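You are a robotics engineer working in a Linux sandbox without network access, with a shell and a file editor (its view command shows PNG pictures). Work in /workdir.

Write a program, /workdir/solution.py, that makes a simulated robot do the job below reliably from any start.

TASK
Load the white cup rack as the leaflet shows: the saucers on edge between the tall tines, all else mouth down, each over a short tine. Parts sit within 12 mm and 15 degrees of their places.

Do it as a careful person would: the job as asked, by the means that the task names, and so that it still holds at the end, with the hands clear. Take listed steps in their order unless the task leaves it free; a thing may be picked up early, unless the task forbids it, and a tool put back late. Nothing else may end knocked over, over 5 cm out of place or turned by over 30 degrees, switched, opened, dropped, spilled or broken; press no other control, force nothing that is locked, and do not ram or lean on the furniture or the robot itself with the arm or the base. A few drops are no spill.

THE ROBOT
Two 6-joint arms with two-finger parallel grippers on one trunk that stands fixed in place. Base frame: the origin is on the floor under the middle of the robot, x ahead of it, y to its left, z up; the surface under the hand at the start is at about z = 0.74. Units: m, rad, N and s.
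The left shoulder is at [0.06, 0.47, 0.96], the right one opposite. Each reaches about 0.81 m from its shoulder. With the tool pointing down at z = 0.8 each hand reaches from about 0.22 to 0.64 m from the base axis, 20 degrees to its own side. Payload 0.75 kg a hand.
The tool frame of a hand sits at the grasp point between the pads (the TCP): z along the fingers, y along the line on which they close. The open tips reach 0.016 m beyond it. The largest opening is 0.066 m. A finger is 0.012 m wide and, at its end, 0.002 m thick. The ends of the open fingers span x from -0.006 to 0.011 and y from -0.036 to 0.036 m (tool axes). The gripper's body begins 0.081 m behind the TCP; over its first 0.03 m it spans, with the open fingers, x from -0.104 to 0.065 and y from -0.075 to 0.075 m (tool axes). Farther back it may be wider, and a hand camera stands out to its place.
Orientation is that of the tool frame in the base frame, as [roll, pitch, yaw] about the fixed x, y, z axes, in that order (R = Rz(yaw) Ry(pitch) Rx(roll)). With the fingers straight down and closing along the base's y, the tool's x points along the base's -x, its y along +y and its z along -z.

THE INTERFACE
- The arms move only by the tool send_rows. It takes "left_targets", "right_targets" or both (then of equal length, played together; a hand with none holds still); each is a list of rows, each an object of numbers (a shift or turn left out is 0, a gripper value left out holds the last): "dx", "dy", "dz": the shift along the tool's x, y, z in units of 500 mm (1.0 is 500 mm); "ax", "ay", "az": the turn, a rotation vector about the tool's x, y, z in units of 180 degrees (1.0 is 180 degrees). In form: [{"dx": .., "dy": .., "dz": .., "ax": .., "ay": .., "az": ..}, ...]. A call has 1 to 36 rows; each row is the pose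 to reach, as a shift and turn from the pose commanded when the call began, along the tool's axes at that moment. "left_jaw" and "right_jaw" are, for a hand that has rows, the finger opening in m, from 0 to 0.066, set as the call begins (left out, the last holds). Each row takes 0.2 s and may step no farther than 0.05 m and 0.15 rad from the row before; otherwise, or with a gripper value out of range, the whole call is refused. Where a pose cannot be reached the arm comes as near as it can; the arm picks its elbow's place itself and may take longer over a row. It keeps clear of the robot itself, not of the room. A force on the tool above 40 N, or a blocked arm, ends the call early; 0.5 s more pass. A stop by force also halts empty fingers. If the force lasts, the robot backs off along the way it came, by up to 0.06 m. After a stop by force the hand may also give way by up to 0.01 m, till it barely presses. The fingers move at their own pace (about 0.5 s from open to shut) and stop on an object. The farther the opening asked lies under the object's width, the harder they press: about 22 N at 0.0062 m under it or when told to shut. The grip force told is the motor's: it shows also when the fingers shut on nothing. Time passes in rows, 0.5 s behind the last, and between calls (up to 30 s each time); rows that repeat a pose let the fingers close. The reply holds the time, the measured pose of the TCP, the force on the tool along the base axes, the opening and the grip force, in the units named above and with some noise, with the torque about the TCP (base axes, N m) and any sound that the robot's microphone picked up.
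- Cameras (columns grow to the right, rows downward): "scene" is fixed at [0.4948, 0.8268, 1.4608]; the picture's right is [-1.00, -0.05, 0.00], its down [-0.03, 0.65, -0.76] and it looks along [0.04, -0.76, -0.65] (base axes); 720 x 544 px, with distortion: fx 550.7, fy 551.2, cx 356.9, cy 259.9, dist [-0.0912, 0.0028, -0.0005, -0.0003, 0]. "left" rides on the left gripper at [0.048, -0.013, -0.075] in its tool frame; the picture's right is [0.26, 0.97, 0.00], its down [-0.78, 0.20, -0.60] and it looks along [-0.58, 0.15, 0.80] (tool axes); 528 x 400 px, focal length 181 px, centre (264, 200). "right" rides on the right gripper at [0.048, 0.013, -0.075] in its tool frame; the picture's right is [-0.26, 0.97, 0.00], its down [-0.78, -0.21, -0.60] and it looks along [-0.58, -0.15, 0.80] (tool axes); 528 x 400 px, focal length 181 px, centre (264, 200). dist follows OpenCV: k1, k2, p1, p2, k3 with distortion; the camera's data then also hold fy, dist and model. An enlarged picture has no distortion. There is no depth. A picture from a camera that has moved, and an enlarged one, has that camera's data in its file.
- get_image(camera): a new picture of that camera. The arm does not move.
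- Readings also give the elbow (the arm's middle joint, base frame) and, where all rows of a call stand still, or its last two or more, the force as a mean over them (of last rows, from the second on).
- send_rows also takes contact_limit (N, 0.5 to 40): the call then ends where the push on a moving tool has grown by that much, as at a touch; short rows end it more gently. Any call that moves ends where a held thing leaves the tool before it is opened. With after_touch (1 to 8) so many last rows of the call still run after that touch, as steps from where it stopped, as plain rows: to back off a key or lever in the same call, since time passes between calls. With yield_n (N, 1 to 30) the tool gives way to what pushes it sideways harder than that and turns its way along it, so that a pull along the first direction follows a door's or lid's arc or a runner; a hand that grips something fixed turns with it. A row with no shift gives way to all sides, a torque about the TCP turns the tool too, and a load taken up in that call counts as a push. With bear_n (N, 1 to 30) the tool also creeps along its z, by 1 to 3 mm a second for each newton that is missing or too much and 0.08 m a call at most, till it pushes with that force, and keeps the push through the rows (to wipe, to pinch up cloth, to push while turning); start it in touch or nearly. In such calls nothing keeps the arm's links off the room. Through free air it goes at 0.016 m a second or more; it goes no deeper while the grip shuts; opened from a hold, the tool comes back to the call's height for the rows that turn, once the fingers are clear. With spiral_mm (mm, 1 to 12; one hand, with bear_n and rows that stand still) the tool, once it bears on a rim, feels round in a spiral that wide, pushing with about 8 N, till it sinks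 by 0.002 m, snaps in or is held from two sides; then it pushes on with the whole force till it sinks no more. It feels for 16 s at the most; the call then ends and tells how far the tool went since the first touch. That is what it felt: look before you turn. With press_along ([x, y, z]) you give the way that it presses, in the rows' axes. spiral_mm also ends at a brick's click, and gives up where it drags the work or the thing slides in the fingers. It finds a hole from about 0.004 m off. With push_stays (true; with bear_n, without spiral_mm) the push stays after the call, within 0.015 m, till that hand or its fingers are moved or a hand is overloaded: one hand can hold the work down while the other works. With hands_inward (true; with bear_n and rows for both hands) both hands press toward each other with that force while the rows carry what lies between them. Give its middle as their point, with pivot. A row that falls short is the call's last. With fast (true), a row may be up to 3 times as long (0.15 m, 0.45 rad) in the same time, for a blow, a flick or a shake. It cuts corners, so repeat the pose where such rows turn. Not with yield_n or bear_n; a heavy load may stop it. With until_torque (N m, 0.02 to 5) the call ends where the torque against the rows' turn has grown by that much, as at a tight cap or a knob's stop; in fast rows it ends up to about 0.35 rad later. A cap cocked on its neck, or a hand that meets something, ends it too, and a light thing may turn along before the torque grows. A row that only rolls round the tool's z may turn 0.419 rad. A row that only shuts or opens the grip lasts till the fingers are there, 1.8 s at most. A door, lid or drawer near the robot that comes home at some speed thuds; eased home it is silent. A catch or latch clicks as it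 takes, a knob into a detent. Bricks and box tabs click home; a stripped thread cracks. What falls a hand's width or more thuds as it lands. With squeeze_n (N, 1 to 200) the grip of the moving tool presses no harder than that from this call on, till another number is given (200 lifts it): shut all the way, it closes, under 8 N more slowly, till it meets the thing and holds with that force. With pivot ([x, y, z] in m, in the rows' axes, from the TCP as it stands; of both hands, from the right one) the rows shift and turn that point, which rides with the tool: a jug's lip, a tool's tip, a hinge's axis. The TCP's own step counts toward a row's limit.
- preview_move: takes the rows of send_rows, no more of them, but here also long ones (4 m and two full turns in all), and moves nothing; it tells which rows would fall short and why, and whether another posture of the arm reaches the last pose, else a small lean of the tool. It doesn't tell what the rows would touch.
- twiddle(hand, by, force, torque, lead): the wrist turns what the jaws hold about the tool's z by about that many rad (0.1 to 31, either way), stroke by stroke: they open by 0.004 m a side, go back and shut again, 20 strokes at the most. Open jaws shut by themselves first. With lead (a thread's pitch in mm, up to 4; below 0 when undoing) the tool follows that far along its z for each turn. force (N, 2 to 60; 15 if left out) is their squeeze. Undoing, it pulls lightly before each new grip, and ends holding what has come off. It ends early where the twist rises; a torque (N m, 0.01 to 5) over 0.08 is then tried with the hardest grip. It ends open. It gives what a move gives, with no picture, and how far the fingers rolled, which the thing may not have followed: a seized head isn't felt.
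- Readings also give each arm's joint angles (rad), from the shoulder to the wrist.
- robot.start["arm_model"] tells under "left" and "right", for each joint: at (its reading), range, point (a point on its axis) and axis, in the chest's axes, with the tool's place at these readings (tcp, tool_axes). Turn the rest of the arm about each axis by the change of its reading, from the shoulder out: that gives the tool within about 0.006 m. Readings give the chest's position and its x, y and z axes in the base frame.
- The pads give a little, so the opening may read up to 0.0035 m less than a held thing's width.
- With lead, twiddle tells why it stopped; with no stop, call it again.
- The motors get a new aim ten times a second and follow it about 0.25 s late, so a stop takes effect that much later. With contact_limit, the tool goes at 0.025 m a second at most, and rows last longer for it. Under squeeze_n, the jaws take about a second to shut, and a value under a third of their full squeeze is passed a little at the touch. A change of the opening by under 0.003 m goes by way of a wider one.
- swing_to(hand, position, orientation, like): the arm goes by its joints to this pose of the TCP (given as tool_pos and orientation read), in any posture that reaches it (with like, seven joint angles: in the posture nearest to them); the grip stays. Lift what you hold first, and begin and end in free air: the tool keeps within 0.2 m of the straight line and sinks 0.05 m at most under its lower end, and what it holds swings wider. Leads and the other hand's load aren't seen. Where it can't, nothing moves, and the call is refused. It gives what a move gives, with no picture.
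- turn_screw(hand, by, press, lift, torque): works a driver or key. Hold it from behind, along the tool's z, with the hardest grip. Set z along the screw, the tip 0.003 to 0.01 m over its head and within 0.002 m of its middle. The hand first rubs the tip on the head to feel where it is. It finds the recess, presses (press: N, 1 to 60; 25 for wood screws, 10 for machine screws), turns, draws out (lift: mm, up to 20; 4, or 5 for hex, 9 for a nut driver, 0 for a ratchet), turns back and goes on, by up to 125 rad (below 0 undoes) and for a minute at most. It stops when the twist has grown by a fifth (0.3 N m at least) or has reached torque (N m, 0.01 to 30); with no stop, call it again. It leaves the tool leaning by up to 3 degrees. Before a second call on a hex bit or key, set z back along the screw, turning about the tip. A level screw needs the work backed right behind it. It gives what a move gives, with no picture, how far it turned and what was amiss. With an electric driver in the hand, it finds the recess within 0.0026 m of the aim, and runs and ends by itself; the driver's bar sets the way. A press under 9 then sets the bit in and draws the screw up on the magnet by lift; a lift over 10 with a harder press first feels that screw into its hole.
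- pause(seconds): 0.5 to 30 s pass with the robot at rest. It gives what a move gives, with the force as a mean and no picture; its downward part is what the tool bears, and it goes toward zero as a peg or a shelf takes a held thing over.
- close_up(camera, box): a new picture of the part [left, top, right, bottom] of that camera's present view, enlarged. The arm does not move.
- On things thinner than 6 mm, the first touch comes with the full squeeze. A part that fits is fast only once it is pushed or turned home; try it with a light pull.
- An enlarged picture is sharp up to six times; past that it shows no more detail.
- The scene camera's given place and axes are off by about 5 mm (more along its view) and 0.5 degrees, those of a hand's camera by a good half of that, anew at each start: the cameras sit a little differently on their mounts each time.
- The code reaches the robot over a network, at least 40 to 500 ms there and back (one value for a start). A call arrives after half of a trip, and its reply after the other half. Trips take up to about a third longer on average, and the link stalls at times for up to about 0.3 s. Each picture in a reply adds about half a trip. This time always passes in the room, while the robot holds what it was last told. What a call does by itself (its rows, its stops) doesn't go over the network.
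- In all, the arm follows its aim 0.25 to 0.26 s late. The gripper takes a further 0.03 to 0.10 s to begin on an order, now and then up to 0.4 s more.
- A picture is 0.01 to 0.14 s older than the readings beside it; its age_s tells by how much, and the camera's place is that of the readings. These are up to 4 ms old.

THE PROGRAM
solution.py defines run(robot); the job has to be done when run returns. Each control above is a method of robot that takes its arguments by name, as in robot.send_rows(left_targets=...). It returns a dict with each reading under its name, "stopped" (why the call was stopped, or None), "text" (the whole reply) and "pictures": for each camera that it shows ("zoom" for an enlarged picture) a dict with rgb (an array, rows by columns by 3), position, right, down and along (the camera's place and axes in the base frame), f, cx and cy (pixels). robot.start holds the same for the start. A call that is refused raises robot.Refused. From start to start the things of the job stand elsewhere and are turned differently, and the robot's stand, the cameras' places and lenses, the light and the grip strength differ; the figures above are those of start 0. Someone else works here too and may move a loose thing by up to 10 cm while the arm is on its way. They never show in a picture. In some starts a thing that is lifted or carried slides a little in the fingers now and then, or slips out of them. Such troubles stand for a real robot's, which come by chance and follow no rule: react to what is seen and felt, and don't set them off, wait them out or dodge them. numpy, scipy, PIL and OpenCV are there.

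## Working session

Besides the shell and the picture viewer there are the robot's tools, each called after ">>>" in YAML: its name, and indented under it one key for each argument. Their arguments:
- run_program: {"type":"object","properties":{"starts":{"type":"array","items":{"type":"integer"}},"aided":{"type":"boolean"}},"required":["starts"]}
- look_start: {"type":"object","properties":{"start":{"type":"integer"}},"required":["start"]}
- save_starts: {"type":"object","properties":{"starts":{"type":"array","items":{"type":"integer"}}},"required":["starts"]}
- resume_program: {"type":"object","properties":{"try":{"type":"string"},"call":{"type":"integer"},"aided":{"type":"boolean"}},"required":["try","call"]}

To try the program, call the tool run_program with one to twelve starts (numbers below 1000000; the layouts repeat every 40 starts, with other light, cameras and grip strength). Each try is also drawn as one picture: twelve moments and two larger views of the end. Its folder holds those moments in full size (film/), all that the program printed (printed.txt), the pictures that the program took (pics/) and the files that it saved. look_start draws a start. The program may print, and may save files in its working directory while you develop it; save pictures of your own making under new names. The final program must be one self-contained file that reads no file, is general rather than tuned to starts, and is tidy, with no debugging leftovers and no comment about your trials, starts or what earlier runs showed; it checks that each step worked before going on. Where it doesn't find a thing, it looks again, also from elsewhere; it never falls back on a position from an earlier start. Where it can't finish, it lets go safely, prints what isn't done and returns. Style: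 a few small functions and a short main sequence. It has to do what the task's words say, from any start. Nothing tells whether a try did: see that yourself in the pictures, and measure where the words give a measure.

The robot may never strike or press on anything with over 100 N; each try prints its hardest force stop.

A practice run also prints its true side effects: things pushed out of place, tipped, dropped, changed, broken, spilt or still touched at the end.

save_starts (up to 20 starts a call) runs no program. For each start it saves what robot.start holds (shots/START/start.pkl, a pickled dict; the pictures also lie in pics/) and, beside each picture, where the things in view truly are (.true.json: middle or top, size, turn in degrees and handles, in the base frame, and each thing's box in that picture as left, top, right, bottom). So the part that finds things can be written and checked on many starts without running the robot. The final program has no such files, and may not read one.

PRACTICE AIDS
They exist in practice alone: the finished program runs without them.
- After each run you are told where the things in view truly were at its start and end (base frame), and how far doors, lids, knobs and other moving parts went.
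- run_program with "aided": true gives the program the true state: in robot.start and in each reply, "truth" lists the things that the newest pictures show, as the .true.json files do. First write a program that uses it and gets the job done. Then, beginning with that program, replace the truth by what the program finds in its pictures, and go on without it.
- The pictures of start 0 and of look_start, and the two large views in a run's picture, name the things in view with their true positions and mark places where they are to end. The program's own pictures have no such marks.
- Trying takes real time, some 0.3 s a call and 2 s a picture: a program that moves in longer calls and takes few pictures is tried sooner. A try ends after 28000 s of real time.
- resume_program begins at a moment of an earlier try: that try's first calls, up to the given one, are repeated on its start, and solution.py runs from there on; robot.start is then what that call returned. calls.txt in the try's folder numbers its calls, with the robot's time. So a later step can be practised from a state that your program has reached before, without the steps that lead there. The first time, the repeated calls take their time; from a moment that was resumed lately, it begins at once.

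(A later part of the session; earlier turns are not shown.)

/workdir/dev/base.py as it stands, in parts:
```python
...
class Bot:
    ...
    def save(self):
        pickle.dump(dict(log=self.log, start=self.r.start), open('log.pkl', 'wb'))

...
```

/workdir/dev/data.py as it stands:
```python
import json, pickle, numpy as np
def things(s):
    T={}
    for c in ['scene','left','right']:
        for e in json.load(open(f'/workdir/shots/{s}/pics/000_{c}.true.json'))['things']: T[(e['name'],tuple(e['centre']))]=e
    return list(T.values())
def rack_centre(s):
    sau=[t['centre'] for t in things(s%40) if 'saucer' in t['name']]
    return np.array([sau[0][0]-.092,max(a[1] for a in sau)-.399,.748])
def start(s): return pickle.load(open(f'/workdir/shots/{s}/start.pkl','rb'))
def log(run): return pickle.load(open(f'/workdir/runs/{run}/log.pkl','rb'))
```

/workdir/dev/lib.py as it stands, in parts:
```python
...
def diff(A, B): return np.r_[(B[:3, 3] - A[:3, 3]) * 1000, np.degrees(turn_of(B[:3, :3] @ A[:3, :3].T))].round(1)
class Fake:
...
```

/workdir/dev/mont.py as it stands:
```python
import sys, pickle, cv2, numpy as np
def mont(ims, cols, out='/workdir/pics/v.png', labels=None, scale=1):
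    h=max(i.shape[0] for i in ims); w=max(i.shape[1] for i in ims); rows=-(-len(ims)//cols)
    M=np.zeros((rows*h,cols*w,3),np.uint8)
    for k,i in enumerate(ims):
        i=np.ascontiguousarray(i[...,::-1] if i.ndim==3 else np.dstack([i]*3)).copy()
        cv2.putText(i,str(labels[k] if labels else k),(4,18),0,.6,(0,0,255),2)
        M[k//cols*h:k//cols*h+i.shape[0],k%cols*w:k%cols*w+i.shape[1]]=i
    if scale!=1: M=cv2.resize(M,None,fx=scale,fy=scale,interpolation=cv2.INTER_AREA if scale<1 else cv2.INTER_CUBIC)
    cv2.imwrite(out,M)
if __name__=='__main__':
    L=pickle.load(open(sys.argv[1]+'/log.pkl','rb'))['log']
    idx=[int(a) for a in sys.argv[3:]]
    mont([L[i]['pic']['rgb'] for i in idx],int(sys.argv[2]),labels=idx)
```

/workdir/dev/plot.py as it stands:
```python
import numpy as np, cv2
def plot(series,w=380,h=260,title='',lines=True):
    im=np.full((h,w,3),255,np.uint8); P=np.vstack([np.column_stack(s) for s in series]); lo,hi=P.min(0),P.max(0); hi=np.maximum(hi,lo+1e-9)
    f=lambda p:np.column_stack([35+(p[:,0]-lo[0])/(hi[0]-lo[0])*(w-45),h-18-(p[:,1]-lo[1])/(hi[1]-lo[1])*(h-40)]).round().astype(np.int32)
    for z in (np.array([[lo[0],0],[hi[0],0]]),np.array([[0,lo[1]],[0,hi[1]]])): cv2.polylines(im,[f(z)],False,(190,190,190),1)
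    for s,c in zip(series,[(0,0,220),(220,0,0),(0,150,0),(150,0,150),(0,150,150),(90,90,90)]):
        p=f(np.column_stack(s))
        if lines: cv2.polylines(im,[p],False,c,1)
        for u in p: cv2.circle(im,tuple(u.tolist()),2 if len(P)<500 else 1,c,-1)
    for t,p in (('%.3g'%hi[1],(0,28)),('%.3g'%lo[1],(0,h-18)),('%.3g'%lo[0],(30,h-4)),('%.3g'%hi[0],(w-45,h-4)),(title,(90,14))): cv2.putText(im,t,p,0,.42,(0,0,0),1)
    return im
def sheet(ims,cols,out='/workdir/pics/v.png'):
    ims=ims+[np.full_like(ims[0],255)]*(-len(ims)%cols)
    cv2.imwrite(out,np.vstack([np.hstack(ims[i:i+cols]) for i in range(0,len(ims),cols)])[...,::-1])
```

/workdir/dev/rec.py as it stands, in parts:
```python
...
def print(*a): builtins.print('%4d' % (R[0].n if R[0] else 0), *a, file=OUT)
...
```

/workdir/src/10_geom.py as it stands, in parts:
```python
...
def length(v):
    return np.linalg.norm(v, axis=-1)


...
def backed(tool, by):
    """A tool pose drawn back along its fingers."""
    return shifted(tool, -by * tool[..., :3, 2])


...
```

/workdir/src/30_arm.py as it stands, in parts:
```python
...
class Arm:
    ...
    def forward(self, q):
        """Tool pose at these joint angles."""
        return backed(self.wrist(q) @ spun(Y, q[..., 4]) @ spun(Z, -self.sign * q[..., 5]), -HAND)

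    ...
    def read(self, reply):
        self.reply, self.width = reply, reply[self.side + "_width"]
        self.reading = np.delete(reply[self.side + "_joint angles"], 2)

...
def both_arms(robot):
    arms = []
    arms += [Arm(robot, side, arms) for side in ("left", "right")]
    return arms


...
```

>>> run_program:
  starts: [24,3]
  aided: true

```text
start 24: the program ran to its end; ended at 443 s after 185 calls; force stops 0; side effects: none; picture: runs/019_start24/film.png
truly, at the start (base frame, m): espresso saucer middle [0.67, 0.399, 0.808], turned -90.0 degrees; espresso saucer middle [0.67, 0.353, 0.808], turned -90.0 degrees; espresso saucer middle [0.67, 0.307, 0.808], turned -90.0 degrees; espresso saucer middle [0.67, 0.261, 0.808], turned -90.0 degrees; espresso cup middle [0.555, 0.38, 0.775], turned -90.0 degrees; espresso cup middle [0.555, 0.285, 0.775], turned -90.0 degrees; espresso cup middle [0.486, 0.377, 0.775], turned -92.0 degrees; espresso cup middle [0.463, 0.285, 0.775], turned -90.0 degrees; shot glass middle [0.699, -0.322, 0.778], turned -165.0 degrees; shot glass middle [0.623, -0.275, 0.778], turned -90.0 degrees; shot glass middle [0.529, -0.468, 0.77], turned -93.0 degrees; egg cup middle [0.535, -0.264, 0.77], turned 156.0 degrees; egg cup middle [0.533, -0.389, 0.77], turned 14.0 degrees; egg cup middle [0.439, -0.258, 0.77], turned 149.0 degrees; egg cup middle [0.45, -0.386, 0.77], turned -121.0 degrees; cup rack middle [0.578, 0.0, 0.793], turned -90.0 degrees
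truly, at the end (base frame, m): espresso saucer middle [0.67, 0.399, 0.808], turned -90.0 degrees; espresso saucer middle [0.67, 0.353, 0.808], turned -90.0 degrees; espresso saucer middle [0.67, 0.307, 0.808], turned -90.0 degrees; espresso saucer middle [0.67, 0.261, 0.808], turned -90.0 degrees; espresso cup middle [0.555, 0.38, 0.775], turned -90.0 degrees; espresso cup middle [0.555, 0.285, 0.775], turned -90.0 degrees; espresso cup middle [0.486, 0.377, 0.775], turned -92.0 degrees; espresso cup middle [0.463, 0.285, 0.775], turned -90.0 degrees; shot glass middle [0.699, -0.322, 0.778], turned -165.0 degrees; shot glass middle [0.643, -0.528, 0.77], turned 120.0 degrees; shot glass middle [0.623, -0.275, 0.778], turned -90.0 degrees; shot glass middle [0.529, -0.468, 0.77], turned -93.0 degrees; egg cup middle [0.535, -0.264, 0.77], turned 156.0 degrees; egg cup middle [0.533, -0.389, 0.77], turned 14.0 degrees; egg cup middle [0.439, -0.258, 0.77], turned 149.0 degrees; egg cup middle [0.45, -0.386, 0.77], turned -121.0 degrees

start 3: the program ran to its end; ended at 448 s after 184 calls; force stops 0; side effects: none; picture: runs/019_start3/film.png
truly, at the start (base frame, m): espresso saucer middle [0.62, 0.349, 0.808], turned -90.0 degrees; espresso saucer middle [0.62, 0.303, 0.808], turned -90.0 degrees; espresso saucer middle [0.62, 0.257, 0.808], turned -90.0 degrees; espresso saucer middle [0.62, 0.211, 0.808], turned -90.0 degrees; espresso cup middle [0.505, 0.33, 0.775], turned -90.0 degrees; espresso cup middle [0.505, 0.235, 0.775], turned -90.0 degrees; espresso cup middle [0.413, 0.33, 0.775], turned -90.0 degrees; espresso cup middle [0.413, 0.235, 0.775], turned -90.0 degrees; shot glass middle [0.675, -0.431, 0.778], turned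 -1.0 degrees; shot glass middle [0.48, -0.549, 0.76], turned 16.0 degrees; shot glass middle [0.674, -0.544, 0.77], turned -20.0 degrees; shot glass middle [0.562, -0.465, 0.778], turned 93.0 degrees; egg cup middle [0.488, -0.33, 0.77], turned -90.0 degrees; egg cup middle [0.488, -0.422, 0.77], turned -90.0 degrees; egg cup middle [0.393, -0.328, 0.77], turned 110.0 degrees; egg cup middle [0.413, -0.413, 0.77], turned -139.0 degrees
truly, at the end (base frame, m): espresso saucer middle [0.62, 0.349, 0.808], turned -90.0 degrees; espresso saucer middle [0.62, 0.303, 0.808], turned -90.0 degrees; espresso saucer middle [0.62, 0.257, 0.808], turned -90.0 degrees; espresso saucer middle [0.62, 0.211, 0.808], turned -90.0 degrees; espresso cup middle [0.505, 0.33, 0.775], turned -90.0 degrees; espresso cup middle [0.505, 0.235, 0.775], turned -90.0 degrees; espresso cup middle [0.413, 0.33, 0.775], turned -90.0 degrees; espresso cup middle [0.413, 0.235, 0.775], turned -90.0 degrees; shot glass middle [0.675, -0.431, 0.778], turned -1.0 degrees; shot glass middle [0.48, -0.549, 0.76], turned 16.0 degrees; shot glass middle [0.674, -0.544, 0.77], turned -20.0 degrees; shot glass middle [0.562, -0.465, 0.778], turned 93.0 degrees; egg cup middle [0.488, -0.33, 0.77], turned -90.0 degrees; egg cup middle [0.488, -0.422, 0.77], turned -90.0 degrees; egg cup middle [0.393, -0.328, 0.77], turned 110.0 degrees; egg cup middle [0.413, -0.413, 0.77], turned -139.0 degrees
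```

```bash
cd /workdir; export OMP_NUM_THREADS=1 OPENBLAS_NUM_THREADS=1; cat runs/019_start*/out.txt; cat > dev/t62.py <<'E'
exec(open('/workdir/dev/lib.py').read())
from plot import *
R=[]
for s in (24,3):
    D=data.log('019_start%d'%s); A={a.side:a for a in both_arms(Fake(D['start']))}
    for side,i,wish,aim,rd,way in D['keep']['id']:
        a=A[side]; T=a.forward(rd); R.append(np.r_[s,a.sign,i,rd,1000*(rd-aim),way,length((T[:3,3]-a.shoulder)[:2]),length((backed(T,.14)[:3,3]-a.shoulder)[:2]),diff(a.forward(wish),T),T[2,2]])
R=np.array(R); q=R[:,3:9]; e=R[:,9:15]; w=R[:,15:21]; reach=R[:,21]; ims=[]; np.save('/tmp/id.npy',R)
for j in range(6):
    x=[reach,R[:,22],q[:,2],q[:,3],R[:,29],q[:,5]][j]
    ims.append(plot([(x[w[:,j]==k],e[w[:,j]==k,j]) for k in (1,-1)],title='joint %d'%j,lines=False,w=480,h=300))
    print(j,*['%+d: %.1f sd %.1f'%(k,e[w[:,j]==k,j].mean(),e[w[:,j]==k,j].std()) for k in (1,-1)])
for i in range(4): m=R[:,2]==i; print(i,'miss mean',R[m,23:29].mean(0).round(1),'sd',R[m,23:29].std(0).round(1))
sheet(ims,3)
E
python3 dev/t62.py
```

```text
 185 end t 443 cpu 3 rss 106 wall 175
 184 end t 448 cpu 3 rss 106 wall 179
0 +1: -1.8 sd 2.5 -1: 1.8 sd 3.3
1 +1: 5.1 sd 4.2 -1: 38.6 sd 8.8
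2 +1: -2.2 sd 5.2 -1: 12.3 sd 5.6
3 +1: -2.8 sd 6.0 -1: 3.1 sd 6.5
4 +1: -3.2 sd 5.4 -1: 4.7 sd 5.4
5 +1: -4.9 sd 6.2 -1: 1.8 sd 6.2
0 miss mean [-0.5 -0.1 -0.8  0.   0.1 -0. ] sd [0.9 1.1 1.9 0.3 0.3 0.2]
1 miss mean [-0.4 -0.2 -0.1 -0.  -0.  -0. ] sd [1.2 1.5 1.8 0.3 0.2 0.2]
2 miss mean [-0.1 -0.1  0.1 -0.  -0.  -0. ] sd [1.  0.9 1.5 0.3 0.2 0.2]
3 miss mean [-0.4 -0.3 -2.1  0.   0.2 -0. ] sd [1.1 1.2 2.  0.4 0.3 0.3]
```

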